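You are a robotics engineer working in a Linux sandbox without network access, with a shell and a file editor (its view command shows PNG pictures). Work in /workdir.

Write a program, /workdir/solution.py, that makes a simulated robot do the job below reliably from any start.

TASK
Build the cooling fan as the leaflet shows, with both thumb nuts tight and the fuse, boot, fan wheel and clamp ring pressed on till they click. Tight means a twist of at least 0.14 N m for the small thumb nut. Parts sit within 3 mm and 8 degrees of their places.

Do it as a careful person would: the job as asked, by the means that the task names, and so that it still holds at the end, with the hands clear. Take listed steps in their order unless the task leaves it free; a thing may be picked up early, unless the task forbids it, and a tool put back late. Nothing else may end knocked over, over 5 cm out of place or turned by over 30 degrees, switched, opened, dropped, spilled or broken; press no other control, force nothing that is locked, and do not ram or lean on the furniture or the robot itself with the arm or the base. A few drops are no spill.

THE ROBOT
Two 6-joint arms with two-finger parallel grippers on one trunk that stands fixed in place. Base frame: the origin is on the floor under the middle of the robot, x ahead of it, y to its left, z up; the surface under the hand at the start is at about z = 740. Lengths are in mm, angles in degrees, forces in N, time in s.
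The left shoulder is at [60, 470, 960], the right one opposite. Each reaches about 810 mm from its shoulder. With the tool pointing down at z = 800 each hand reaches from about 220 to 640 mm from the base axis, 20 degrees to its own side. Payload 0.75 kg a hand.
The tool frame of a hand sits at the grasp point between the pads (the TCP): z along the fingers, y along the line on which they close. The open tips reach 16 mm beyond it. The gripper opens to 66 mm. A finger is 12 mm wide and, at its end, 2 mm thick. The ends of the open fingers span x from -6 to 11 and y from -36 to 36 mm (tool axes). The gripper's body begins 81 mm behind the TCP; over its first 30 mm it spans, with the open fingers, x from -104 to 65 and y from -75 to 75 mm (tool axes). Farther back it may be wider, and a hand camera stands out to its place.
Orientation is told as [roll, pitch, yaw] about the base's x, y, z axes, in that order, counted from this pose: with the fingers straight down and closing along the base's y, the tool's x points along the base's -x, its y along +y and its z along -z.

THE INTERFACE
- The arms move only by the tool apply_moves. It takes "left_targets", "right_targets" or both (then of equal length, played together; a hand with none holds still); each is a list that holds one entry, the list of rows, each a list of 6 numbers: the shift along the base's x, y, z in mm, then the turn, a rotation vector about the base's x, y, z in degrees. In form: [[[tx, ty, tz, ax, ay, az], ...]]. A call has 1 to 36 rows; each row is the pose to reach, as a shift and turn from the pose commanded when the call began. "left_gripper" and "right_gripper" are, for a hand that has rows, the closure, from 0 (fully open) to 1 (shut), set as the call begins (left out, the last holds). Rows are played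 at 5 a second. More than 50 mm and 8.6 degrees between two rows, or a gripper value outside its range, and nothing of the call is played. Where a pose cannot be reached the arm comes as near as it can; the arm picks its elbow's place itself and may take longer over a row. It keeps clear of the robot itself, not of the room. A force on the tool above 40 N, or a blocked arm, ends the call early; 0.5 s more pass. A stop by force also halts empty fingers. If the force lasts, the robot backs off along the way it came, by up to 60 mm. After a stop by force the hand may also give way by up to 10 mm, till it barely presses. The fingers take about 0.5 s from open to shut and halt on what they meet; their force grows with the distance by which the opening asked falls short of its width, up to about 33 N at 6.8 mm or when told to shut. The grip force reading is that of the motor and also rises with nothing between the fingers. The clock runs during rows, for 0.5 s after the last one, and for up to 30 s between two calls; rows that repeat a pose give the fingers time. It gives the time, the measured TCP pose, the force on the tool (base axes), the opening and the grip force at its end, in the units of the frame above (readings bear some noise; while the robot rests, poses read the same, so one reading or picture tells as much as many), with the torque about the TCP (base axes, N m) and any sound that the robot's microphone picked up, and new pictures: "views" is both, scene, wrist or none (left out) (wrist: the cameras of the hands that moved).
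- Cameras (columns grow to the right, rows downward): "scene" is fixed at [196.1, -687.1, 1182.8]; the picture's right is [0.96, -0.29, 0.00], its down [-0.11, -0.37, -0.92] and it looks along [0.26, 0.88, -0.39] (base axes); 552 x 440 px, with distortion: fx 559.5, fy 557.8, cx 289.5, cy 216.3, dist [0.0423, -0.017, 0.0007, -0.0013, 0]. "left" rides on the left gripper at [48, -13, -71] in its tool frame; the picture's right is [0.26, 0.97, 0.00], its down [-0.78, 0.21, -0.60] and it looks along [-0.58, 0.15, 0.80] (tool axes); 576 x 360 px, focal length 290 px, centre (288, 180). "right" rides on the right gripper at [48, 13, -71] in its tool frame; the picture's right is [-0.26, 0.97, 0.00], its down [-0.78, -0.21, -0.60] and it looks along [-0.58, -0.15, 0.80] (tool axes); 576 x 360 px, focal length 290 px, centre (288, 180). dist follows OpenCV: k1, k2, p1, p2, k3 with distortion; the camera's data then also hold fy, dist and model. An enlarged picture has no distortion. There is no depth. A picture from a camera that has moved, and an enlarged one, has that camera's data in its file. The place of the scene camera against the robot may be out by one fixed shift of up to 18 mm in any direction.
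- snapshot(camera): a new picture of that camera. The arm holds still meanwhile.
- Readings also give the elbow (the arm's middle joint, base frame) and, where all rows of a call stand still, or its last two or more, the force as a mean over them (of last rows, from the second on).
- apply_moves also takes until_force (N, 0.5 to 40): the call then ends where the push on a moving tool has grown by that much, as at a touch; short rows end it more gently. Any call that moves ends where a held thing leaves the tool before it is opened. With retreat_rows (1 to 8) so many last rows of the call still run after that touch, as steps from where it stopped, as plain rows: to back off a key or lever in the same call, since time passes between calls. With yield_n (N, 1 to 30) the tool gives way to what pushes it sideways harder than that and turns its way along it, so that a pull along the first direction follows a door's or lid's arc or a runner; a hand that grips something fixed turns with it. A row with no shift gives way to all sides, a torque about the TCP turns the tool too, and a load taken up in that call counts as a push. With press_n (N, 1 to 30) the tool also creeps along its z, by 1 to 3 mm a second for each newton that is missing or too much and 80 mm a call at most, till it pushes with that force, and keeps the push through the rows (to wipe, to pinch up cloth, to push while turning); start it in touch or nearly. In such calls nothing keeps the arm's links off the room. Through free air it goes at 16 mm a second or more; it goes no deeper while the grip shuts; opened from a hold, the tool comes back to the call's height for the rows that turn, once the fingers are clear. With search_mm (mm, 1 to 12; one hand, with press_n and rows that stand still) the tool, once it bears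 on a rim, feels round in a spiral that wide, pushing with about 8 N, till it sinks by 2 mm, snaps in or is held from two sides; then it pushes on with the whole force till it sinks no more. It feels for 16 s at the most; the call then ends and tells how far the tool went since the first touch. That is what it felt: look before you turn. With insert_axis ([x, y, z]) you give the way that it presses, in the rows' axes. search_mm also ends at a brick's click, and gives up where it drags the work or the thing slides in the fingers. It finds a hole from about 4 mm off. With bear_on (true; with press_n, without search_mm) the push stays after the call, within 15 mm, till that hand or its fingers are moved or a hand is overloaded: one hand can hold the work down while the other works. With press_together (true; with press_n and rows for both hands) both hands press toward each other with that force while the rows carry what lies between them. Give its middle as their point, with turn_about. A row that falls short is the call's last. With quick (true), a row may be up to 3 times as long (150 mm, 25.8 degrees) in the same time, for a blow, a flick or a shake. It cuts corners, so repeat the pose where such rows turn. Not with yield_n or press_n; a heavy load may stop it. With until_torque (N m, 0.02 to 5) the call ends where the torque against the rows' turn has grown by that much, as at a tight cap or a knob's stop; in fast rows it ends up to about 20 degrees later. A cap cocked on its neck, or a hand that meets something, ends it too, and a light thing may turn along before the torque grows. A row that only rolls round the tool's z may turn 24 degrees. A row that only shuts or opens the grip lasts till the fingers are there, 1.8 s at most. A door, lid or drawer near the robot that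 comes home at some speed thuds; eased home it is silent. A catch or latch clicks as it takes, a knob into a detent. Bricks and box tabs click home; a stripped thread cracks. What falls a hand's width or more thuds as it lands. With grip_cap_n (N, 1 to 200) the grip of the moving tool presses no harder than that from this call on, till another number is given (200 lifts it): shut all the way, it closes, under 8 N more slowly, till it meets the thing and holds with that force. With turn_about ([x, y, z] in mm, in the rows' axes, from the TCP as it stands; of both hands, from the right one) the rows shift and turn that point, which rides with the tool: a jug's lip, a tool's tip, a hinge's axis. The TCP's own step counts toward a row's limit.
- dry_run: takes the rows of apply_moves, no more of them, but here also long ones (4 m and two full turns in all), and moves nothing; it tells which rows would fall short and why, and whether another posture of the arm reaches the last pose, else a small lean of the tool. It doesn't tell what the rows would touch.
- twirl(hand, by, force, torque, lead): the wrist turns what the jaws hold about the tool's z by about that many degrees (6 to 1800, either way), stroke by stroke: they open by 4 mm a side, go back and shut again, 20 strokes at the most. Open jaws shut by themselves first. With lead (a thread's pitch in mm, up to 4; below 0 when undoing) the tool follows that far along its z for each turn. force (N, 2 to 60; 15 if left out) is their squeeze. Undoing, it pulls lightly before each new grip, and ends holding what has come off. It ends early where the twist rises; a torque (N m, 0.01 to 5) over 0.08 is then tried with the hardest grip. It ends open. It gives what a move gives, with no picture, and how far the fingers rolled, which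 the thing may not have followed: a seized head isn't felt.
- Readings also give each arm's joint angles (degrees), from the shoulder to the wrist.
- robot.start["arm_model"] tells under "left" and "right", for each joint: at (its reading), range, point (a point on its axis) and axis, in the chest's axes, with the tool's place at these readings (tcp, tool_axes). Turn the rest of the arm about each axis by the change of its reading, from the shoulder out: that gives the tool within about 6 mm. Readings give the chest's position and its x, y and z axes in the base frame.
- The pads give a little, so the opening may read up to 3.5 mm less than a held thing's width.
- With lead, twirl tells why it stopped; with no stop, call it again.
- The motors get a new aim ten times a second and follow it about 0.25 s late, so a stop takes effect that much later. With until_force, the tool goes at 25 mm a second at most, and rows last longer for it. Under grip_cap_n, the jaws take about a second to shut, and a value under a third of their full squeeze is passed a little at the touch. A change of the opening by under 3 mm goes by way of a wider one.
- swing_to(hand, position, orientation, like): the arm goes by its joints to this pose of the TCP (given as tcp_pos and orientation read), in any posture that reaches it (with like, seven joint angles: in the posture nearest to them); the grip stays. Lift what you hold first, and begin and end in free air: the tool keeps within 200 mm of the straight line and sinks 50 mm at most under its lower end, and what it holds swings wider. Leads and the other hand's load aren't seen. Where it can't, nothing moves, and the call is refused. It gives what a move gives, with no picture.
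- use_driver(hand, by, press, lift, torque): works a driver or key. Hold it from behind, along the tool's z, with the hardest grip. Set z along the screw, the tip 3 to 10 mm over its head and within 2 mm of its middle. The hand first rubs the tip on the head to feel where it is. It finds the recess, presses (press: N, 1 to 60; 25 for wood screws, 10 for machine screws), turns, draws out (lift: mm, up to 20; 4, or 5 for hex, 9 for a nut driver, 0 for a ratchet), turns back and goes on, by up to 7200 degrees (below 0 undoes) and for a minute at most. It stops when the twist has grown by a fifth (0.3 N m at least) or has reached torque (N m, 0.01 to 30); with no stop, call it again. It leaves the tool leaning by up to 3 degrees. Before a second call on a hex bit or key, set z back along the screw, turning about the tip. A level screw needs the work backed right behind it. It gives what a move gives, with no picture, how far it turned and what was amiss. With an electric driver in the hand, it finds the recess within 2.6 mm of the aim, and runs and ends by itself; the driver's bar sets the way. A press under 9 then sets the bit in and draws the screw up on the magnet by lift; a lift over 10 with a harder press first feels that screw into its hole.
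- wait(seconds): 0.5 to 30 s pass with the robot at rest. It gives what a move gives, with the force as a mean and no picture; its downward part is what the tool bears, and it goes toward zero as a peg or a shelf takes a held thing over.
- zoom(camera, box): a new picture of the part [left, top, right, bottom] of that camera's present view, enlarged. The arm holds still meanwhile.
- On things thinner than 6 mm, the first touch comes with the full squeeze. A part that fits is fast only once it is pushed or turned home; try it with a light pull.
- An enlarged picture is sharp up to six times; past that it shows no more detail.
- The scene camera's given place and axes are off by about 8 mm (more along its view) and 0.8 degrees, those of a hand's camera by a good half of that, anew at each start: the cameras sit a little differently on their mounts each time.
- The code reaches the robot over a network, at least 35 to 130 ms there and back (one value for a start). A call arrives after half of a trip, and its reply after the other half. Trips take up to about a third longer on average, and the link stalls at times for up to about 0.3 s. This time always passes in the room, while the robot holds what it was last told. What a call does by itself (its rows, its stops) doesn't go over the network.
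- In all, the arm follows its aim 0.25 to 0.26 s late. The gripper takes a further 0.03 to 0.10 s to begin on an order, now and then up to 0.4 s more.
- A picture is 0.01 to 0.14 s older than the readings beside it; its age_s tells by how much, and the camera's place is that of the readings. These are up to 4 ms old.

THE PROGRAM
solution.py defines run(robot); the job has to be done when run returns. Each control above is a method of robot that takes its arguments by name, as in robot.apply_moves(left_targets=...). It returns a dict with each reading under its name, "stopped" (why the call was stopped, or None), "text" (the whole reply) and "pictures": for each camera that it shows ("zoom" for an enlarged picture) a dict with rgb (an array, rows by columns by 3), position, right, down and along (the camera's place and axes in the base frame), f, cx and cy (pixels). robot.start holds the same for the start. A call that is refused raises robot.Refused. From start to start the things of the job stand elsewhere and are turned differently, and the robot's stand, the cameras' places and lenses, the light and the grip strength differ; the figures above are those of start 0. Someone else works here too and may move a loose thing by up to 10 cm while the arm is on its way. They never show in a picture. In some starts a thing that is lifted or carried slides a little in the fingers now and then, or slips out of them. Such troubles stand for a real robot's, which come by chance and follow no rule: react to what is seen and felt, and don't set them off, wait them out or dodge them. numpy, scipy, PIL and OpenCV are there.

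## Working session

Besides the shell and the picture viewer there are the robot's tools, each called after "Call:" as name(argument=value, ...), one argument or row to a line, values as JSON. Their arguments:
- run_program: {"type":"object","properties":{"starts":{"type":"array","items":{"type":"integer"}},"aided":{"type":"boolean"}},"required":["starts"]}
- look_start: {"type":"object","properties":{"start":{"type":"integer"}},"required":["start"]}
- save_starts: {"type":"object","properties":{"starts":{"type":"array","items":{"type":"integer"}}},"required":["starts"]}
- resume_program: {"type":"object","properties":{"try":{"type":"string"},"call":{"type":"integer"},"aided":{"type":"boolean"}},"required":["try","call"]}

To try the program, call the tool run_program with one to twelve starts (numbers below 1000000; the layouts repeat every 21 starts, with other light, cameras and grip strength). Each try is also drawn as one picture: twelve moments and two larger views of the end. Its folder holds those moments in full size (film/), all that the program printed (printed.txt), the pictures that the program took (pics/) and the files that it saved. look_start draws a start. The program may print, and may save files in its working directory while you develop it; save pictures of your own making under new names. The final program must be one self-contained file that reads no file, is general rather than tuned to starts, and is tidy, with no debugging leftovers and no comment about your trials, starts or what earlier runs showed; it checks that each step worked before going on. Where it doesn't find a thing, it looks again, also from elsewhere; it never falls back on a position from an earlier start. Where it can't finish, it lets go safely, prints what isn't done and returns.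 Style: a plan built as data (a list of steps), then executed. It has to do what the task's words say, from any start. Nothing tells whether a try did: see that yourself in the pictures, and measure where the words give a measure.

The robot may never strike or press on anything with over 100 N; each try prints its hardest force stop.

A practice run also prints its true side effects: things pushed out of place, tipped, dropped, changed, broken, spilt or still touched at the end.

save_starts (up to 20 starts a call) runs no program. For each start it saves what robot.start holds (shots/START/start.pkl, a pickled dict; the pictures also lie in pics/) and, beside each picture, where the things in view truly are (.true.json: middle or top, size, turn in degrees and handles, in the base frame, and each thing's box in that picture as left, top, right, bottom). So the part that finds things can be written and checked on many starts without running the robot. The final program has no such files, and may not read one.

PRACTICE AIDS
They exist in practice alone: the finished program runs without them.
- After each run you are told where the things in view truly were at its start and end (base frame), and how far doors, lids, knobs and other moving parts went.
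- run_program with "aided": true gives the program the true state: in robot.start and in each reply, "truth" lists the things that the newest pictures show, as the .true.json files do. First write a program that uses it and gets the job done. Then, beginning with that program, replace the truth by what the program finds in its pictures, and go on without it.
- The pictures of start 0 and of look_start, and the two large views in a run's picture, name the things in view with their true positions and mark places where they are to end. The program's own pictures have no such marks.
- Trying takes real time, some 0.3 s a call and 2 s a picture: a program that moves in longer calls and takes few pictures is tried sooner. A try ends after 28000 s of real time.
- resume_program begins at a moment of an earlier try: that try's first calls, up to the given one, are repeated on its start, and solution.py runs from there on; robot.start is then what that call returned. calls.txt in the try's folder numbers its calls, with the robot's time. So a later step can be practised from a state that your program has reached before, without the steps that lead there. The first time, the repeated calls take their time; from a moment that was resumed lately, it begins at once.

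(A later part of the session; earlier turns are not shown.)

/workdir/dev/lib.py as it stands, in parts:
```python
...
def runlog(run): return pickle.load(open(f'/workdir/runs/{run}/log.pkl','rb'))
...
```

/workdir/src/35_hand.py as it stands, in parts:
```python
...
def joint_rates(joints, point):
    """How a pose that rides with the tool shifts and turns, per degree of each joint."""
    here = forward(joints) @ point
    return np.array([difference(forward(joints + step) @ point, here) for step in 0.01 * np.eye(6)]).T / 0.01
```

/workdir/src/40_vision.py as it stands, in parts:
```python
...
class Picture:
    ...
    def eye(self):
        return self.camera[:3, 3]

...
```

View /workdir/start0/pics/000_scene.png

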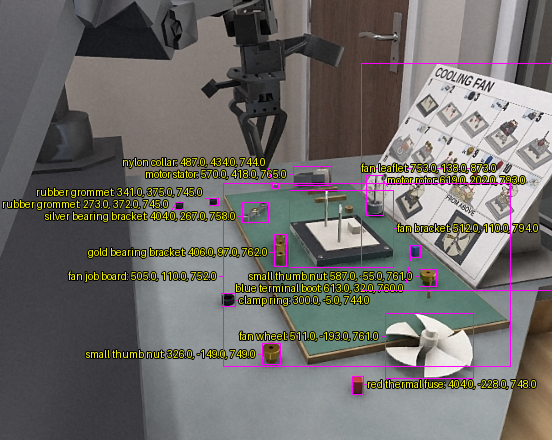

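View /workdir/start0/pics/000_right.png

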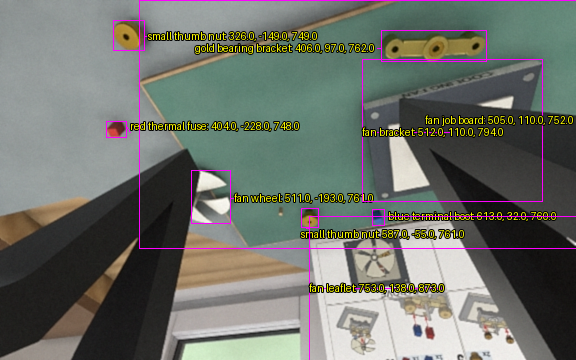

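```bash
cd /workdir/dev; cat views.py; tail -n 32 ../runs/012_start15/solution.py; python - <<EOF
from lib import *
R=runlog('007_start0')
L=R['log'] if isinstance(R,dict) else R
n=0
for l in L:
    r=l.get('reply',l)
    if 'pictures' in r:
        for k,p in r['pictures'].items():
            print(l.get('tag'),k,p['rgb'].shape,p['f'],p['cx'],p['cy'],np.round(p['along'],3),{a:b for a,b in l.items() if a not in('reply','cmd','pictures')}, r['text'][:200] if k=='zoom' else ''); n+=1
    if n>6: break
R=runlog('012_start15'); print(type(R), len(R)); print(R[0] if not isinstance(R,dict) else R.keys())
EOF
```

```text
import pickle,numpy as np,cv2
def grid(ims,cols,out,labels=None,scale=1):
    H=max(i.shape[0] for i in ims);W=max(i.shape[1] for i in ims)
    M=np.zeros((H*((len(ims)+cols-1)//cols),W*cols,3),np.uint8)
    for k,i in enumerate(ims):
        M[H*(k//cols):H*(k//cols)+i.shape[0],W*(k%cols):W*(k%cols)+i.shape[1]]=i if i.ndim==3 else i[...,None]
    if scale!=1: M=cv2.resize(M,None,fx=scale,fy=scale,interpolation=cv2.INTER_AREA if scale<1 else cv2.INTER_CUBIC)
    if labels is not None:
        for k,l in enumerate(labels): cv2.putText(M,str(l),(int(scale*W*(k%cols))+2,int(scale*H*(k//cols))+12),0,0.42,(255,0,255),1,cv2.LINE_AA)
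    cv2.imwrite(out,M[...,::-1])
def zooms(run,name):
    L=pickle.load(open(f'/workdir/runs/{run}/log.pkl','rb'))['log']
    return [(i,l['reply']['pictures']['zoom'],list(L[i-1]['reply']['pictures'].items())[0]) for i,l in enumerate(L) if l['name']=='zoom' and l['tag']==name]
        orientation = Rotation.from_matrix((pose @ TOOL_DOWN)[:3, :3]).as_euler("xyz", degrees=True)
        self.read(self.robot.swing_to(hand=self.name, position=pose[:3, 3].tolist(), orientation=orientation.tolist(),
                                      like=self.reply[f"{self.name}_joint angles"]))
        self.ordered, self.order_is_known = joints, True
        self.slack = np.clip(joints + USUAL_SAG * (1 + outreach(joints)) - self.joints, -self.friction, self.friction)
        self.forget(100)

    def feel_friction(self):
        """Rock all joints to and fro and see how far they trail."""
        middle, lags = self.ordered, []
        for way in (1, -1, 1, -1, 1):
            self.send(np.linspace(self.ordered, middle + way * (USUAL_FRICTION + 0.9), 4)[1:])
            lags.append(way * (self.ordered - self.joints))
        self.friction = np.clip(0.7 * np.mean(lags[1:], 0) + 0.3 * USUAL_FRICTION, 0.5 * USUAL_FRICTION, 2 * USUAL_FRICTION)
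        self.slack = self.friction.copy()


def run(robot):
    import pickle
    A={n:Arm(robot,n) for n in('left','right')}
    for a in A.values(): a.swing_to(a.joints_for(shift(330,450*a.side,1000)@leaning(0,0)))
    a=A['left']; log=[]
    G=shift(520,40,900)@leaning(-45,45); q0=a.joints_for(G)
    a.send(np.linspace(a.joints,q0,14)[1:]); a.read(robot.wait(seconds=10))
    def go(tag,rows):
        a.send(rows); log.append((tag,a.ordered.copy(),a.joints.copy(),{k:v for k,v in a.reply.items() if k not in('pictures','truth')}))
    for i in range(4): go('zero',[q0])
    for i in range(8): go('tiny',[q0+np.eye(6)[5]*1e-3*(i+1)])
    for i in range(8): go('small',[q0+np.eye(6)[5]*.02*(i+1)])
    for j,st in ((5,.3),(4,.15),(3,.2),(0,.06),(2,.15),(1,.15)):
        for k in list(range(1,9))+list(range(7,-1,-1)): go(j,[q0+np.eye(6)[j]*st*k])
    pickle.dump(log,open('log.pkl','wb'))
rubber grommet left (360, 576, 3) 289.5 288.0 180.0 [ 0.1   0.13 -0.99] {'name': 'apply_moves', 'tag': 'rubber grommet', 'args': {'left_targets': [[[-5.908942311235137, 2.0072233686997265, -24.09395547792974, 1.2865669160269528, 3.787445784507664, -3.257744595670592e-15], [-13.394889643125339, 4.550143510745329, -47.69390007865218, 2.573133832053909, 7.5748915690153344, -2.4929005159906173e-16], [-13.394889643125339, 4.550143510745329, -47.69390007865218, 2.573133832053909, 7.5748915690153344, -2.4929005159906173e-16], [-13.394889643125339, 4.550143510745329, -47.69390007865218, 2.573133832053909, 7.5748915690153344, -2.4929005159906173e-16]]], 'views': 'wrist'}, 'last': {'stopped': None, 'text': "clock: 8.9\nleft_tcp_pos: [371.3, 364.2, 837.9]\nleft_orientation: [-0.2, 32.5, -18.6]\nleft_wrist_force: [-5.8, 1.5, 0.4]\nleft_mean force: [-5.77, 1.89, 0.54]\nleft_torque: [0.0, -0.18, -0.06]\nleft_gripper_width: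 65.9\nleft_grasp_force: 0.1\nleft_joint angles: [18.7, 29.6, 0.0, 98.4, 0.2, 84.5, 0.0]\nleft_elbow: [250.0, 406.0, 1191.2]\nright_tcp_pos: [301.6, -469.4, 1027.3]\nright_orientation: [0.4, 0.9, 0.4]\nright_wrist_force: [4.8, -0.5, 1.3]\nright_mean force: [3.85, 0.11, 1.27]\nright_torque: [-0.01, 0.13, 0.0]\nright_gripper_width: 65.9\nright_grasp_force: 0.1\nright_joint angles: [-0.2, -21.3, 0.0, 117.8, 0.4, 84.4, -0.6]\nright_elbow: [7.1, -470.1, 1261.1]\nleft joints allow a turn about the tool's z of: [170.0, -170.0]\nchest position: [0.0, -0.1, 960.2]\nchest axes: [[1.0, 0.0, 0.0], [0.0, 1.0, 0.0], [0.0, 0.0, 1.0]]", 'clock': 8.9, 'left_tcp_pos': [371.3, 364.2, 837.9], 'left_orientation': [-0.2, 32.5, -18.6], 'left_wrist_force': [-5.8, 1.5, 0.4], 'left_mean force': [-5.77, 1.89, 0.54], 'left_torque': [0.0, -0.18, -0.06], 'left_gripper_width': 65.9, 'left_grasp_force': 0.1, 'left_joint angles': [18.7, 29.6, 0.0, 98.4, 0.2, 84.5, 0.0], 'left_elbow': [250.0, 406.0, 1191.2], 'right_tcp_pos': [301.6, -469.4, 1027.3], 'right_orientation': [0.4, 0.9, 0.4], 'right_wrist_force': [4.8, -0.5, 1.3], 'right_mean force': [3.85, 0.11, 1.27], 'right_torque': [-0.01, 0.13, 0.0], 'right_gripper_width': 65.9, 'right_grasp_force': 0.1, 'right_joint angles': [-0.2, -21.3, 0.0, 117.8, 0.4, 84.4, -0.6], 'right_elbow': [7.1, -470.1, 1261.1], "left joints allow a turn about the tool's z of": [170.0, -170.0], 'chest position': [0.0, -0.1, 960.2], 'chest axes': [[1.0, 0.0, 0.0], [0.0, 1.0, 0.0], [0.0, 0.0, 1.0]], 'truth': [{'name': 'rubber grommet', 'centre': [341.0, 375.0, 745.0], 'size': [16.0, 15.0, 10.0], 'yaw': -12.0, 'tilt': 0, 'foot_top_z': [740.0, 750.0]}, {'name': 'rubber grommet', 'centre': [273.0, 372.0, 745.0], 'size': [16.0, 15.0, 10.0], 'yaw': -56.0, 'tilt': 0, 'foot_top_z': [740.0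, 750.0]}, {'name': 'silver bearing bracket', 'centre': [404.0, 267.0, 758.0], 'size': [79.0, 19.0, 12.0], 'yaw': -134.0, 'tilt': 0, 'foot_top_z': [752.0, 764.0]}, {'name': 'motor stator', 'centre': [570.0, 418.0, 765.0], 'size': [80.0, 74.0, 39.0], 'yaw': -119.0, 'tilt': 15, 'foot_top_z': [732.0, 797.0]}, {'name': 'motor rotor', 'centre': [619.0, 202.0, 793.0], 'size': [30.0, 30.0, 82.0], 'yaw': 175.0, 'tilt': 0, 'foot_top_z': [752.0, 834.0]}, {'name': 'nylon collar', 'centre': [487.0, 434.0, 744.0], 'size': [13.0, 12.0, 8.0], 'yaw': 128.0, 'tilt': 0, 'foot_top_z': [740.0, 748.0]}, {'name': 'gold bearing bracket', 'centre': [406.0, 97.0, 762.0], 'size': [79.0, 18.0, 21.0], 'yaw': 75.0, 'tilt': 0, 'foot_top_z': [752.0, 773.0]}, {'name': 'small thumb nut', 'centre': [326.0, -149.0, 749.0], 'size': [22.0, 22.0, 19.0], 'yaw': -47.0, 'tilt': 0, 'foot_top_z': [740.0, 759.0]}, {'name': 'small thumb nut', 'centre': [587.0, -55.0, 761.0], 'size': [22.0, 22.0, 19.0], 'yaw': -121.0, 'tilt': 0, 'foot_top_z': [752.0, 771.0]}, {'name': 'red thermal fuse', 'centre': [404.0, -228.0, 748.0], 'size': [11.0, 11.0, 17.0], 'yaw': -15.0, 'tilt': 0, 'foot_top_z': [740.0, 757.0]}, {'name': 'blue terminal boot', 'centre': [613.0, 32.0, 760.0], 'size': [11.0, 11.0, 17.0], 'yaw': 100.0, 'tilt': 0, 'foot_top_z': [752.0, 769.0]}, {'name': 'fan wheel', 'centre': [511.0, -193.0, 761.0], 'size': [104.0, 104.0, 41.0], 'yaw': -176.0, 'tilt': 5, 'foot_top_z': [736.0, 786.0]}, {'name': 'clamp ring', 'centre': [300.0, -5.0, 744.0], 'size': [20.0, 19.0, 9.0], 'yaw': 11.0, 'tilt': 0, 'foot_top_z': [740.0, 749.0]}, {'name': 'fan bracket', 'centre': [512.0, 110.0, 794.0], 'size': [150.0, 130.0, 85.0], 'yaw': -90.0, 'tilt': 0, 'foot_top_z': [752.0, 837.0]}, {'name': 'fan job board', 'centre': [505.0, 110.0, 752.0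], 'size': [560.0, 280.0, 24.0], 'yaw': -90.0, 'tilt': 0, 'foot_top_z': [740.0, 764.0]}, {'name': 'fan leaflet', 'centre': [753.0, 138.0, 873.0], 'size': [420.0, 193.0, 265.0], 'yaw': -90.0, 'tilt': 0, 'foot_top_z': [740.0, 1005.0]}]}, 'dt': 1.4135780334472656} 
rubber grommet zoom (360, 576, 3) 1158.1 320.0 452.0 [ 0.1   0.13 -0.99] {'name': 'zoom', 'tag': 'rubber grommet', 'args': {'camera': 'left', 'box': [208, 67, 352, 157]}, 'last': {'stopped': None, 'text': "clock: 8.9\nleft_tcp_pos: [371.3, 364.2, 837.9]\nleft_orientation: [-0.2, 32.5, -18.6]\nleft_wrist_force: [-5.8, 1.5, 0.4]\nleft_mean force: [-5.77, 1.89, 0.54]\nleft_torque: [0.0, -0.18, -0.06]\nleft_gripper_width: 65.9\nleft_grasp_force: 0.1\nleft_joint angles: [18.7, 29.6, 0.0, 98.4, 0.2, 84.5, 0.0]\nleft_elbow: [250.0, 406.0, 1191.2]\nright_tcp_pos: [301.6, -469.4, 1027.3]\nright_orientation: [0.4, 0.9, 0.4]\nright_wrist_force: [4.8, -0.5, 1.3]\nright_mean force: [3.85, 0.11, 1.27]\nright_torque: [-0.01, 0.13, 0.0]\nright_gripper_width: 65.9\nright_grasp_force: 0.1\nright_joint angles: [-0.2, -21.3, 0.0, 117.8, 0.4, 84.4, -0.6]\nright_elbow: [7.1, -470.1, 1261.1]\nleft joints allow a turn about the tool's z of: [170.0, -170.0]\nchest position: [0.0, -0.1, 960.2]\nchest axes: [[1.0, 0.0, 0.0], [0.0, 1.0, 0.0], [0.0, 0.0, 1.0]]", 'clock': 8.9, 'left_tcp_pos': [371.3, 364.2, 837.9], 'left_orientation': [-0.2, 32.5, -18.6], 'left_wrist_force': [-5.8, 1.5, 0.4], 'left_mean force': [-5.77, 1.89, 0.54], 'left_torque': [0.0, -0.18, -0.06], 'left_gripper_width': 65.9, 'left_grasp_force': 0.1, 'left_joint angles': [18.7, 29.6, 0.0, 98.4, 0.2, 84.5, 0.0], 'left_elbow': [250.0, 406.0, 1191.2], 'right_tcp_pos': [301.6, -469.4, 1027.3], 'right_orientation': [0.4, 0.9, 0.4], 'right_wrist_force': [4.8, -0.5, 1.3], 'right_mean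 force': [3.85, 0.11, 1.27], 'right_torque': [-0.01, 0.13, 0.0], 'right_gripper_width': 65.9, 'right_grasp_force': 0.1, 'right_joint angles': [-0.2, -21.3, 0.0, 117.8, 0.4, 84.4, -0.6], 'right_elbow': [7.1, -470.1, 1261.1], "left joints allow a turn about the tool's z of": [170.0, -170.0], 'chest position': [0.0, -0.1, 960.2], 'chest axes': [[1.0, 0.0, 0.0], [0.0, 1.0, 0.0], [0.0, 0.0, 1.0]], 'truth': [{'name': 'rubber grommet', 'centre': [341.0, 375.0, 745.0], 'size': [16.0, 15.0, 10.0], 'yaw': -12.0, 'tilt': 0, 'foot_top_z': [740.0, 750.0]}, {'name': 'rubber grommet', 'centre': [273.0, 372.0, 745.0], 'size': [16.0, 15.0, 10.0], 'yaw': -56.0, 'tilt': 0, 'foot_top_z': [740.0, 750.0]}, {'name': 'silver bearing bracket', 'centre': [404.0, 267.0, 758.0], 'size': [79.0, 19.0, 12.0], 'yaw': -134.0, 'tilt': 0, 'foot_top_z': [752.0, 764.0]}, {'name': 'motor stator', 'centre': [570.0, 418.0, 765.0], 'size': [80.0, 74.0, 39.0], 'yaw': -119.0, 'tilt': 15, 'foot_top_z': [732.0, 797.0]}, {'name': 'motor rotor', 'centre': [619.0, 202.0, 793.0], 'size': [30.0, 30.0, 82.0], 'yaw': 175.0, 'tilt': 0, 'foot_top_z': [752.0, 834.0]}, {'name': 'nylon collar', 'centre': [487.0, 434.0, 744.0], 'size': [13.0, 12.0, 8.0], 'yaw': 128.0, 'tilt': 0, 'foot_top_z': [740.0, 748.0]}, {'name': 'gold bearing bracket', 'centre': [406.0, 97.0, 762.0], 'size': [79.0, 18.0, 21.0], 'yaw': 75.0, 'tilt': 0, 'foot_top_z': [752.0, 773.0]}, {'name': 'small thumb nut', 'centre': [326.0, -149.0, 749.0], 'size': [22.0, 22.0, 19.0], 'yaw': -47.0, 'tilt': 0, 'foot_top_z': [740.0, 759.0]}, {'name': 'small thumb nut', 'centre': [587.0, -55.0, 761.0], 'size': [22.0, 22.0, 19.0], 'yaw': -121.0, 'tilt': 0, 'foot_top_z': [752.0, 771.0]}, {'name': 'red thermal fuse', 'centre': [404.0, -228.0, 748.0], 'size': [11.0, 11.0, 17.0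], 'yaw': -15.0, 'tilt': 0, 'foot_top_z': [740.0, 757.0]}, {'name': 'blue terminal boot', 'centre': [613.0, 32.0, 760.0], 'size': [11.0, 11.0, 17.0], 'yaw': 100.0, 'tilt': 0, 'foot_top_z': [752.0, 769.0]}, {'name': 'fan wheel', 'centre': [511.0, -193.0, 761.0], 'size': [104.0, 104.0, 41.0], 'yaw': -176.0, 'tilt': 5, 'foot_top_z': [736.0, 786.0]}, {'name': 'clamp ring', 'centre': [300.0, -5.0, 744.0], 'size': [20.0, 19.0, 9.0], 'yaw': 11.0, 'tilt': 0, 'foot_top_z': [740.0, 749.0]}, {'name': 'fan bracket', 'centre': [512.0, 110.0, 794.0], 'size': [150.0, 130.0, 85.0], 'yaw': -90.0, 'tilt': 0, 'foot_top_z': [752.0, 837.0]}, {'name': 'fan job board', 'centre': [505.0, 110.0, 752.0], 'size': [560.0, 280.0, 24.0], 'yaw': -90.0, 'tilt': 0, 'foot_top_z': [740.0, 764.0]}, {'name': 'fan leaflet', 'centre': [753.0, 138.0, 873.0], 'size': [420.0, 193.0, 265.0], 'yaw': -90.0, 'tilt': 0, 'foot_top_z': [740.0, 1005.0]}]}, 'dt': 0.40845155715942383} 4.00 times; it has an f, cx and cy of its own
rubber grommet left (360, 576, 3) 289.5 288.0 180.0 [ 0.23  0.55 -0.8 ] {'name': 'apply_moves', 'tag': 'rubber grommet', 'args': {'left_targets': [[[-3.1121641591512343, 0.6989837197468773, -0.6882110008776863, 2.36125416463025, -4.173987402015261, 6.031022914240161], [-6.32435117747815, 1.439720697164148, -1.2240605775697304, 4.403127781366414, -8.217859852139787, 12.261612001061925], [-9.64717944656303, 2.225974233634531, -1.605668723432359, 6.128018392890077, -12.105723531401006, 18.68245883234524], [-13.091449771601617, 3.0616242128452313, -1.8320884024409452, 7.5384345097292655, -15.811329506367555, 25.283974862577022], [-16.668084832588818, 3.9506494055013945, -1.9033241454859535, 8.637031141606712, -19.307906672251935, 32.05615561054337], [-20.3880676064241, 4.897108943223486, -1.820346614287132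, 9.426661116265986, -22.56799967526413, 38.98842856653175], [-24.262378993102573, 5.9051230224361575, -1.5851030571697038, 9.910443226493042, -25.563312526667275, 46.06948201226958], [-28.301934892616543, 6.978852902913161, -1.2005235958023377, 10.09184874092735, -28.264559323223637, 53.28707156579682], [-32.51752298175961, 8.122480269322693, -0.6705232971265787, 9.974808317171417, -30.64132439288589, 60.62780089363738], [-36.91973944171758, 9.340186027608354, 0.0, 9.563841866909565, -32.661935341357946, 68.07687269014183], [-36.91973944171758, 9.340186027608354, 0.0, 9.563841866909565, -32.661935341357946, 68.07687269014183], [-36.91973944171758, 9.340186027608354, 0.0, 9.563841866909565, -32.661935341357946, 68.07687269014183]]], 'views': 'wrist'}, 'last': {'stopped': None, 'text': "clock: 12.0\nleft_tcp_pos: [337.7, 373.3, 835.1]\nleft_orientation: [1.0, 0.3, 51.3]\nleft_wrist_force: [5.6, -1.3, -1.6]\nleft_mean force: [4.94, -1.65, -1.83]\nleft_torque: [0.09, 0.12, -0.03]\nleft_gripper_width: 65.9\nleft_grasp_force: 0.1\nleft_joint angles: [19.3, 6.1, 0.0, 130.3, -0.1, 44.6, 70.6]\nleft_elbow: [145.9, 440.1, 1252.0]\nright_tcp_pos: [301.4, -469.4, 1027.2]\nright_orientation: [0.4, 0.8, 0.4]\nright_wrist_force: [2.8, 0.8, 1.2]\nright_mean force: [3.35, 0.52, 1.08]\nright_torque: [-0.01, 0.11, 0.0]\nright_gripper_width: 65.9\nright_grasp_force: 0.0\nright_joint angles: [-0.2, -21.3, 0.0, 117.9, 0.4, 84.3, -0.6]\nright_elbow: [5.9, -470.1, 1261.2]\nleft joints allow a turn about the tool's z of: [240.0, -100.0]\nchest position: [0.0, -0.1, 960.2]\nchest axes: [[1.0, 0.0, 0.0], [0.0, 1.0, 0.0], [0.0, 0.0, 1.0]]", 'clock': 12.0, 'left_tcp_pos': [337.7, 373.3, 835.1], 'left_orientation': [1.0, 0.3, 51.3], 'left_wrist_force': [5.6, -1.3, -1.6], 'left_mean force': [4.94, -1.65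, -1.83], 'left_torque': [0.09, 0.12, -0.03], 'left_gripper_width': 65.9, 'left_grasp_force': 0.1, 'left_joint angles': [19.3, 6.1, 0.0, 130.3, -0.1, 44.6, 70.6], 'left_elbow': [145.9, 440.1, 1252.0], 'right_tcp_pos': [301.4, -469.4, 1027.2], 'right_orientation': [0.4, 0.8, 0.4], 'right_wrist_force': [2.8, 0.8, 1.2], 'right_mean force': [3.35, 0.52, 1.08], 'right_torque': [-0.01, 0.11, 0.0], 'right_gripper_width': 65.9, 'right_grasp_force': 0.0, 'right_joint angles': [-0.2, -21.3, 0.0, 117.9, 0.4, 84.3, -0.6], 'right_elbow': [5.9, -470.1, 1261.2], "left joints allow a turn about the tool's z of": [240.0, -100.0], 'chest position': [0.0, -0.1, 960.2], 'chest axes': [[1.0, 0.0, 0.0], [0.0, 1.0, 0.0], [0.0, 0.0, 1.0]], 'truth': [{'name': 'rubber grommet', 'centre': [341.0, 375.0, 745.0], 'size': [16.0, 15.0, 10.0], 'yaw': -12.0, 'tilt': 0, 'foot_top_z': [740.0, 750.0]}, {'name': 'rubber grommet', 'centre': [273.0, 372.0, 745.0], 'size': [16.0, 15.0, 10.0], 'yaw': -56.0, 'tilt': 0, 'foot_top_z': [740.0, 750.0]}, {'name': 'silver bearing bracket', 'centre': [404.0, 267.0, 758.0], 'size': [79.0, 19.0, 12.0], 'yaw': -134.0, 'tilt': 0, 'foot_top_z': [752.0, 764.0]}, {'name': 'motor stator', 'centre': [570.0, 418.0, 765.0], 'size': [80.0, 74.0, 39.0], 'yaw': -119.0, 'tilt': 15, 'foot_top_z': [732.0, 797.0]}, {'name': 'motor rotor', 'centre': [619.0, 202.0, 793.0], 'size': [30.0, 30.0, 82.0], 'yaw': 175.0, 'tilt': 0, 'foot_top_z': [752.0, 834.0]}, {'name': 'nylon collar', 'centre': [487.0, 434.0, 744.0], 'size': [13.0, 12.0, 8.0], 'yaw': 128.0, 'tilt': 0, 'foot_top_z': [740.0, 748.0]}, {'name': 'gold bearing bracket', 'centre': [406.0, 97.0, 762.0], 'size': [79.0, 18.0, 21.0], 'yaw': 75.0, 'tilt': 0, 'foot_top_z': [752.0, 773.0]}, {'name': 'small thumb nut', 'centre': [326.0, -149.0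, 749.0], 'size': [22.0, 22.0, 19.0], 'yaw': -47.0, 'tilt': 0, 'foot_top_z': [740.0, 759.0]}, {'name': 'small thumb nut', 'centre': [587.0, -55.0, 761.0], 'size': [22.0, 22.0, 19.0], 'yaw': -121.0, 'tilt': 0, 'foot_top_z': [752.0, 771.0]}, {'name': 'red thermal fuse', 'centre': [404.0, -228.0, 748.0], 'size': [11.0, 11.0, 17.0], 'yaw': -15.0, 'tilt': 0, 'foot_top_z': [740.0, 757.0]}, {'name': 'blue terminal boot', 'centre': [613.0, 32.0, 760.0], 'size': [11.0, 11.0, 17.0], 'yaw': 100.0, 'tilt': 0, 'foot_top_z': [752.0, 769.0]}, {'name': 'fan wheel', 'centre': [511.0, -193.0, 761.0], 'size': [104.0, 104.0, 41.0], 'yaw': -176.0, 'tilt': 5, 'foot_top_z': [736.0, 786.0]}, {'name': 'clamp ring', 'centre': [300.0, -5.0, 744.0], 'size': [20.0, 19.0, 9.0], 'yaw': 11.0, 'tilt': 0, 'foot_top_z': [740.0, 749.0]}, {'name': 'fan job board', 'centre': [505.0, 110.0, 752.0], 'size': [560.0, 280.0, 24.0], 'yaw': -90.0, 'tilt': 0, 'foot_top_z': [740.0, 764.0]}, {'name': 'fan bracket', 'centre': [512.0, 110.0, 794.0], 'size': [150.0, 130.0, 85.0], 'yaw': -90.0, 'tilt': 0, 'foot_top_z': [752.0, 837.0]}]}, 'dt': 2.457611560821533} 
< truncated lines 49-51 >
...orce: [3.0, -3.3, -4.5]\nleft_mean force: [3.12, -3.12, -3.23]\nleft_torque: [-0.19, -0.02, -0.05]\nleft_gripper_width: 65.9\nleft_grasp_force: 0.0\nleft_joint angles: [51.8, 4.2, 0.0, 138.4, -39.2, 47.4, 122.7]\nleft_elbow: [110.0, 406.0, 1255.0]\nright_tcp_pos: [301.2, -469.4, 1027.0]\nright_orientation: [0.4, 0.8, 0.3]\nright_wrist_force: [2.0, 0.8, 1.1]\nright_mean force: [3.23, -0.11, 0.85]\nright_torque: [-0.03, 0.13, 0.03]\nright_gripper_width: 65.9\nright_grasp_force: 0.0\nright_joint angles: [-0.2, -21.4, 0.0, 117.9, 0.4, 84.3, -0.6]\nright_elbow: [5.9, -470.1, 1261.2]\nleft joints allow a turn about the tool's z of: [290.0,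 -50.0]\nchest position: [0.0, -0.1, 960.2]\nchest axes: [[1.0, 0.0, 0.0], [0.0, 1.0, 0.0], [0.0, 0.0, 1.0]]", 'clock': 14.2, 'left_tcp_pos': [291.1, 326.9, 840.3], 'left_orientation': [1.0, -27.9, 41.1], 'left_wrist_force': [3.0, -3.3, -4.5], 'left_mean force': [3.12, -3.12, -3.23], 'left_torque': [-0.19, -0.02, -0.05], 'left_gripper_width': 65.9, 'left_grasp_force': 0.0, 'left_joint angles': [51.8, 4.2, 0.0, 138.4, -39.2, 47.4, 122.7], 'left_elbow': [110.0, 406.0, 1255.0], 'right_tcp_pos': [301.2, -469.4, 1027.0], 'right_orientation': [0.4, 0.8, 0.3], 'right_wrist_force': [2.0, 0.8, 1.1], 'right_mean force': [3.23, -0.11, 0.85], 'right_torque': [-0.03, 0.13, 0.03], 'right_gripper_width': 65.9, 'right_grasp_force': 0.0, 'right_joint angles': [-0.2, -21.4, 0.0, 117.9, 0.4, 84.3, -0.6], 'right_elbow': [5.9, -470.1, 1261.2], "left joints allow a turn about the tool's z of": [290.0, -50.0], 'chest position': [0.0, -0.1, 960.2], 'chest axes': [[1.0, 0.0, 0.0], [0.0, 1.0, 0.0], [0.0, 0.0, 1.0]], 'truth': [{'name': 'rubber grommet', 'centre': [341.0, 375.0, 745.0], 'size': [16.0, 15.0, 10.0], 'yaw': -12.0, 'tilt': 0, 'foot_top_z': [740.0, 750.0]}, {'name': 'rubber grommet', 'centre': [273.0, 372.0, 745.0], 'size': [16.0, 15.0, 10.0], 'yaw': -56.0, 'tilt': 0, 'foot_top_z': [740.0, 750.0]}, {'name': 'silver bearing bracket', 'centre': [404.0, 267.0, 758.0], 'size': [79.0, 19.0, 12.0], 'yaw': -134.0, 'tilt': 0, 'foot_top_z': [752.0, 764.0]}, {'name': 'motor stator', 'centre': [570.0, 418.0, 765.0], 'size': [80.0, 74.0, 39.0], 'yaw': -119.0, 'tilt': 15, 'foot_top_z': [732.0, 797.0]}, {'name': 'motor rotor', 'centre': [619.0, 202.0, 793.0], 'size': [30.0, 30.0, 82.0], 'yaw': 175.0, 'tilt': 0, 'foot_top_z': [752.0, 834.0]}, {'name': 'nylon collar', 'centre': [487.0, 434.0, 744.0], 'size':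 [13.0, 12.0, 8.0], 'yaw': 128.0, 'tilt': 0, 'foot_top_z': [740.0, 748.0]}, {'name': 'gold bearing bracket', 'centre': [406.0, 97.0, 762.0], 'size': [79.0, 18.0, 21.0], 'yaw': 75.0, 'tilt': 0, 'foot_top_z': [752.0, 773.0]}, {'name': 'small thumb nut', 'centre': [326.0, -149.0, 749.0], 'size': [22.0, 22.0, 19.0], 'yaw': -47.0, 'tilt': 0, 'foot_top_z': [740.0, 759.0]}, {'name': 'small thumb nut', 'centre': [587.0, -55.0, 761.0], 'size': [22.0, 22.0, 19.0], 'yaw': -121.0, 'tilt': 0, 'foot_top_z': [752.0, 771.0]}, {'name': 'red thermal fuse', 'centre': [404.0, -228.0, 748.0], 'size': [11.0, 11.0, 17.0], 'yaw': -15.0, 'tilt': 0, 'foot_top_z': [740.0, 757.0]}, {'name': 'blue terminal boot', 'centre': [613.0, 32.0, 760.0], 'size': [11.0, 11.0, 17.0], 'yaw': 100.0, 'tilt': 0, 'foot_top_z': [752.0, 769.0]}, {'name': 'fan wheel', 'centre': [511.0, -193.0, 761.0], 'size': [104.0, 104.0, 41.0], 'yaw': -176.0, 'tilt': 5, 'foot_top_z': [736.0, 786.0]}, {'name': 'clamp ring', 'centre': [300.0, -5.0, 744.0], 'size': [20.0, 19.0, 9.0], 'yaw': 11.0, 'tilt': 0, 'foot_top_z': [740.0, 749.0]}, {'name': 'fan job board', 'centre': [505.0, 110.0, 752.0], 'size': [560.0, 280.0, 24.0], 'yaw': -90.0, 'tilt': 0, 'foot_top_z': [740.0, 764.0]}, {'name': 'fan bracket', 'centre': [512.0, 110.0, 794.0], 'size': [150.0, 130.0, 85.0], 'yaw': -90.0, 'tilt': 0, 'foot_top_z': [752.0, 837.0]}]}, 'dt': 0.4401419162750244} 4.00 times; it has an f, cx and cy of its own
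rubber grommet left (360, 576, 3) 289.5 288.0 180.0 [ 0.31 -0.84 -0.44] {'name': 'apply_moves', 'tag': 'rubber grommet', 'args': {'left_targets': [[[-1.7940369161114518, 13.157404747253622, -4.0030288902549955, 2.530565415243096, 6.126712176749985, -4.790713757258992], [-4.255539891201806, 24.86631528630045, -7.611189567500105, 4.052511409231959, 12.196982317985924, -9.883145036981858], [-7.119244095992599, 35.12248162292275, -10.8057358141117, 4.607552268442455, 18.017520714609983, -15.29733832367896], [-10.12639800442247, 43.961171831830995, -13.570244866153985, 4.267333803656612, 23.40243439913601, -21.043099315696978], [-13.030251368697805, 51.45562834451255, -15.89070370080401, 3.132646154934879, 28.177841133767128, -27.119028292714347], [-15.601264589784307, 57.71478508202267, -17.75558183296505, 1.3319544058416077, 32.18678128742172, -33.51174645871772], [-17.63194150783744, 62.880291178725145, -19.155890244471607, -0.9809150562457724, 35.29431361519846, -40.19539601487737], [-18.94119481051348, 67.12289989697291, -20.08522614674621, -3.6300694691199014, 37.39261206151154, -47.131501350386294], [-19.378162103247405, 70.63829309225628, -20.539803356731795, -6.421914693664758, 38.40581465974023, -54.26927651414169], [-18.825401040527993, 73.64242203741594, -20.518468145931365, -9.150607243781948, 38.29432124477011, -61.54645082388476], [-17.201403589451388, 76.36645436129714, -20.02270050305367, -11.604518128286642, 37.05820420856898, -68.89065886737316], [-14.462382270640717, 79.0514241375925, -19.056600831563856, -13.57352824771855, 34.739395805175775, -76.2214037015365], [-10.603294861155973, 81.94268764016203, -17.626862183989374, -14.856869013684816, 31.422353948165732, -83.45255536868183], [-5.658088297552808, 85.28429086158025, -15.742728214664908, -15.27112972183597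, 27.232988571105523, -90.49529580801732], [0.30084287813878063, 89.31335650675857, -13.415937111246308, -14.65799082126356, 22.33574822304825, -97.26137257057653], [7.163973500300358, 94.25459779412824, -10.660651842411312, -12.89122303763046, 16.928910024173945, -103.66648497892545], [14.78671566271845, 100.31506403063497, -7.493377134212437, -9.882524111312788, 11.23826747143679, -109.6336043753987], [22.992198934431883, 107.67921861782344, -3.932863660169346, -5.585847349197852, 5.509548496871061, -115.09602949993179], [31.574711013362105, 116.50444397443414, -1.1368683772161603e-13, -8.263049685573745e-15, 6.4850517245546916e-15, -120.00000000000001], [31.574711013362105, 116.50444397443414, -1.1368683772161603e-13, -8.263049685573745e-15, 6.4850517245546916e-15, -120.00000000000001], [31.574711013362105, 116.50444397443414, -1.1368683772161603e-13, -8.263049685573745e-15, 6.4850517245546916e-15, -120.00000000000001]]], 'views': 'wrist'}, 'last': {'stopped': None, 'text': "clock: 19.2\nleft_tcp_pos: [320.6, 442.0, 841.1]\nleft_orientation: [-1.1, -28.2, -78.4]\nleft_wrist_force: [3.7, 1.5, -2.3]\nleft_mean force: [3.82, 0.95, -2.4]\nleft_torque: [0.07, -0.05, 0.0]\nleft_gripper_width: 65.9\nleft_grasp_force: 0.1\nleft_joint angles: [-14.9, 2.7, 0.0, 140.3, 39.6, 47.5, -123.7]\nleft_elbow: [130.8, 489.0, 1257.0]\nright_tcp_pos: [301.0, -469.4, 1026.9]\nright_orientation: [0.4, 0.8, 0.3]\nright_wrist_force: [1.7, 0.7, 0.2]\nright_mean force: [2.9, 0.19, 0.63]\nright_torque: [-0.01, 0.05, -0.02]\nright_gripper_width: 65.9\nright_grasp_force: 0.0\nright_joint angles: [-0.2, -21.4, 0.0, 118.0, 0.4, 84.3, -0.7]\nright_elbow: [5.9, -470.1, 1261.2]\nleft joints allow a turn about the tool's z of: [50.0, -300.0]\nchest position: [0.0, -0.1, 960.2]\nchest axes: [[1.0, 0.0, 0.0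], [0.0, 1.0, 0.0], [0.0, 0.0, 1.0]]", 'clock': 19.2, 'left_tcp_pos': [320.6, 442.0, 841.1], 'left_orientation': [-1.1, -28.2, -78.4], 'left_wrist_force': [3.7, 1.5, -2.3], 'left_mean force': [3.82, 0.95, -2.4], 'left_torque': [0.07, -0.05, 0.0], 'left_gripper_width': 65.9, 'left_grasp_force': 0.1, 'left_joint angles': [-14.9, 2.7, 0.0, 140.3, 39.6, 47.5, -123.7], 'left_elbow': [130.8, 489.0, 1257.0], 'right_tcp_pos': [301.0, -469.4, 1026.9], 'right_orientation': [0.4, 0.8, 0.3], 'right_wrist_force': [1.7, 0.7, 0.2], 'right_mean force': [2.9, 0.19, 0.63], 'right_torque': [-0.01, 0.05, -0.02], 'right_gripper_width': 65.9, 'right_grasp_force': 0.0, 'right_joint angles': [-0.2, -21.4, 0.0, 118.0, 0.4, 84.3, -0.7], 'right_elbow': [5.9, -470.1, 1261.2], "left joints allow a turn about the tool's z of": [50.0, -300.0], 'chest position': [0.0, -0.1, 960.2], 'chest axes': [[1.0, 0.0, 0.0], [0.0, 1.0, 0.0], [0.0, 0.0, 1.0]], 'truth': [{'name': 'rubber grommet', 'centre': [341.0, 375.0, 745.0], 'size': [16.0, 15.0, 10.0], 'yaw': -12.0, 'tilt': 0, 'foot_top_z': [740.0, 750.0]}, {'name': 'rubber grommet', 'centre': [273.0, 372.0, 745.0], 'size': [16.0, 15.0, 10.0], 'yaw': -56.0, 'tilt': 0, 'foot_top_z': [740.0, 750.0]}, {'name': 'silver bearing bracket', 'centre': [404.0, 267.0, 758.0], 'size': [79.0, 19.0, 12.0], 'yaw': -134.0, 'tilt': 0, 'foot_top_z': [752.0, 764.0]}, {'name': 'motor stator', 'centre': [570.0, 418.0, 765.0], 'size': [80.0, 74.0, 39.0], 'yaw': -119.0, 'tilt': 15, 'foot_top_z': [732.0, 797.0]}, {'name': 'motor rotor', 'centre': [619.0, 202.0, 793.0], 'size': [30.0, 30.0, 82.0], 'yaw': 175.0, 'tilt': 0, 'foot_top_z': [752.0, 834.0]}, {'name': 'nylon collar', 'centre': [487.0, 434.0, 744.0], 'size': [13.0, 12.0, 8.0], 'yaw': 128.0, 'tilt': 0, 'foot_top_z': [740.0, 748.0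]}, {'name': 'gold bearing bracket', 'centre': [406.0, 97.0, 762.0], 'size': [79.0, 18.0, 21.0], 'yaw': 75.0, 'tilt': 0, 'foot_top_z': [752.0, 773.0]}, {'name': 'small thumb nut', 'centre': [326.0, -149.0, 749.0], 'size': [22.0, 22.0, 19.0], 'yaw': -47.0, 'tilt': 0, 'foot_top_z': [740.0, 759.0]}, {'name': 'small thumb nut', 'centre': [587.0, -55.0, 761.0], 'size': [22.0, 22.0, 19.0], 'yaw': -121.0, 'tilt': 0, 'foot_top_z': [752.0, 771.0]}, {'name': 'red thermal fuse', 'centre': [404.0, -228.0, 748.0], 'size': [11.0, 11.0, 17.0], 'yaw': -15.0, 'tilt': 0, 'foot_top_z': [740.0, 757.0]}, {'name': 'blue terminal boot', 'centre': [613.0, 32.0, 760.0], 'size': [11.0, 11.0, 17.0], 'yaw': 100.0, 'tilt': 0, 'foot_top_z': [752.0, 769.0]}, {'name': 'fan wheel', 'centre': [511.0, -193.0, 761.0], 'size': [104.0, 104.0, 41.0], 'yaw': -176.0, 'tilt': 5, 'foot_top_z': [736.0, 786.0]}, {'name': 'clamp ring', 'centre': [300.0, -5.0, 744.0], 'size': [20.0, 19.0, 9.0], 'yaw': 11.0, 'tilt': 0, 'foot_top_z': [740.0, 749.0]}, {'name': 'fan job board', 'centre': [505.0, 110.0, 752.0], 'size': [560.0, 280.0, 24.0], 'yaw': -90.0, 'tilt': 0, 'foot_top_z': [740.0, 764.0]}, {'name': 'fan bracket', 'centre': [512.0, 110.0, 794.0], 'size': [150.0, 130.0, 85.0], 'yaw': -90.0, 'tilt': 0, 'foot_top_z': [752.0, 837.0]}]}, 'dt': 3.9546194076538086} 
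<class 'list'> 116
('zero', array([-42.51,  34.57,  81.55,  -5.41,  18.99,   6.88]), array([-42.61,  35.26,  81.61,  -5.19,  19.74,   6.83]), {'stopped': None, 'text': "clock: 18.1\nleft_tcp_pos: [517.1, 41.2, 890.2]\nleft_orientation: [0.1, -43.5, -45.3]\nleft_wrist_force: [-2.4, 2.2, 1.0]\nleft_mean force: [-2.98, 2.59, 1.27]\nleft_torque: [-0.01, 0.09, 0.03]\nleft_gripper_width: 66.0\nleft_grasp_force: 0.1\nleft_joint angles: [42.7, 35.3, 0.0, 81.6, 4.9, 19.7, -6.6]\nleft_elbow: [223.0, 319.9, 1171.0]\nright_tcp_pos: [328.9, -449.3, 995.0]\nright_orientation: [0.1, 1.1, 0.1]\nright_wrist_force: [2.9, 0.2, 0.4]\nright_mean force: [2.76, 0.12, 0.33]\nright_torque: [-0.01, 0.08, -0.01]\nright_gripper_width: 66.0\nright_grasp_force: 0.0\nright_joint angles: [4.3, -14.6, 0.0, 118.2, 0.2, 77.5, 4.1]\nright_elbow: [41.9, -471.1, 1265.0]\nleft joints allow a turn about the tool's z of: [170.0, -180.0]\nchest position: [-0.1, -0.0, 959.8]\nchest axes: [[1.0, 0.0, 0.0], [0.0, 1.0, 0.0], [0.0, 0.0, 1.0]]", 'clock': 18.1, 'left_tcp_pos': [517.1, 41.2, 890.2], 'left_orientation': [0.1, -43.5, -45.3], 'left_wrist_force': [-2.4, 2.2, 1.0], 'left_mean force': [-2.98, 2.59, 1.27], 'left_torque': [-0.01, 0.09, 0.03], 'left_gripper_width': 66.0, 'left_grasp_force': 0.1, 'left_joint angles': [42.7, 35.3, 0.0, 81.6, 4.9, 19.7, -6.6], 'left_elbow': [223.0, 319.9, 1171.0], 'right_tcp_pos': [328.9, -449.3, 995.0], 'right_orientation': [0.1, 1.1, 0.1], 'right_wrist_force': [2.9, 0.2, 0.4], 'right_mean force': [2.76, 0.12, 0.33], 'right_torque': [-0.01, 0.08, -0.01], 'right_gripper_width': 66.0, 'right_grasp_force': 0.0, 'right_joint angles': [4.3, -14.6, 0.0, 118.2, 0.2, 77.5, 4.1], 'right_elbow': [41.9, -471.1, 1265.0], "left joints allow a turn about the tool's z of": [170.0, -180.0], 'chest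 position': [-0.1, -0.0, 959.8], 'chest axes': [[1.0, 0.0, 0.0], [0.0, 1.0, 0.0], [0.0, 0.0, 1.0]]})
```

```bash
cd /workdir/dev; python - <<EOF
from lib import *
L=runlog('012_start15')
tau=[];lag=[];tags=[]
for tag,o,q,r in L:
    J=joint_rates(q,np.eye(4)); F=np.array(r.get('left_mean force',r['left_wrist_force'])); T=np.array(r['left_torque'])
    tau.append(np.degrees(J[:3]).T@F/1000+J[3:].T@T); lag.append(q-o); tags.append(tag)
tau=np.array(tau);lag=np.array(lag)
for j in range(6):
    m=np.array([t==j for t in tags]); p=np.polyfit(lag[m,j],tau[m,j],1)
    print(j,'slope Nm/deg',p,'res',np.std(tau[m,j]-np.polyval(p,lag[m,j])).round(3)); print('  lag',lag[m,j]); print('  tau',tau[m,j])
EOF
```

```text
0 slope Nm/deg [-0.08 -0.14] res 0.325
  lag [-0.09 -0.12 -0.07 -0.12 -0.09 -0.13 -0.19 -0.25 -0.18 -0.12 -0.08 -0.09 -0.04 -0.13 -0.04 -0.01]
  tau [-0.25 -0.55 -0.63 -0.01 -0.39 -0.32  0.35 -0.16 -0.63  0.34 -0.09 -0.04  0.29  0.35 -0.2  -0.14]
1 slope Nm/deg [ 1.   -0.69] res 0.263
  lag [0.77 0.63 0.47 0.34 0.35 0.41 0.27 0.24 0.48 0.66 0.79 0.97 1.1  1.24 1.38 1.55]
  tau [ 0.53 -0.32 -0.12  0.01 -0.63 -0.03 -0.92 -0.6  -0.25  0.14  0.4   0.2   0.49  0.51  0.81  0.51]
2 slope Nm/deg [ 3.47 -2.05] res 0.724
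  lag [0.33 0.18 0.37 0.28 0.28 0.27 0.28 0.48 0.69 0.84 0.92 1.06 1.07 0.69 0.77 0.95]
  tau [-0.46 -0.92 -0.42 -1.32 -1.55 -0.91 -1.66 -1.7  -0.58  0.77  1.06  1.09  1.51  2.1   1.66  1.33]
3 slope Nm/deg [ 0.01 -0.02] res 0.039
  lag [ 0.66 -0.29 -0.77 -1.   -1.21 -0.21 -0.1  -0.16  0.44  0.66  0.11 -0.3  -0.23 -0.03  0.08  0.66]
  tau [-0.04  0.06  0.01 -0.07 -0.04 -0.07 -0.06 -0.07  0.02 -0.06 -0.03 -0.02  0.04  0.01 -0.02  0.02]
4 slope Nm/deg [ 0.16 -0.08] res 0.221
  lag [ 0.06 -0.03 -0.18 -0.37  0.09 -0.04 -0.07 -0.23 -0.09  0.03  0.17  0.45  0.6   0.75  0.25  0.31]
  tau [-0.01 -0.16 -0.03 -0.54  0.25  0.46 -0.12 -0.12 -0.05 -0.06 -0.19  0.17  0.   -0.01 -0.32 -0.31]
5 slope Nm/deg [0.04 0.03] res 0.035
  lag [-0.78  0.56  0.29 -0.01 -1.49 -0.44 -0.74 -1.05 -0.97  0.28  0.58  0.34  0.51  0.81  0.22  0.74]
  tau [-0.02  0.04 -0.01 -0.06 -0.01  0.07  0.03 -0.05 -0.02  0.06  0.04  0.09  0.04  0.04  0.07  0.06]
```

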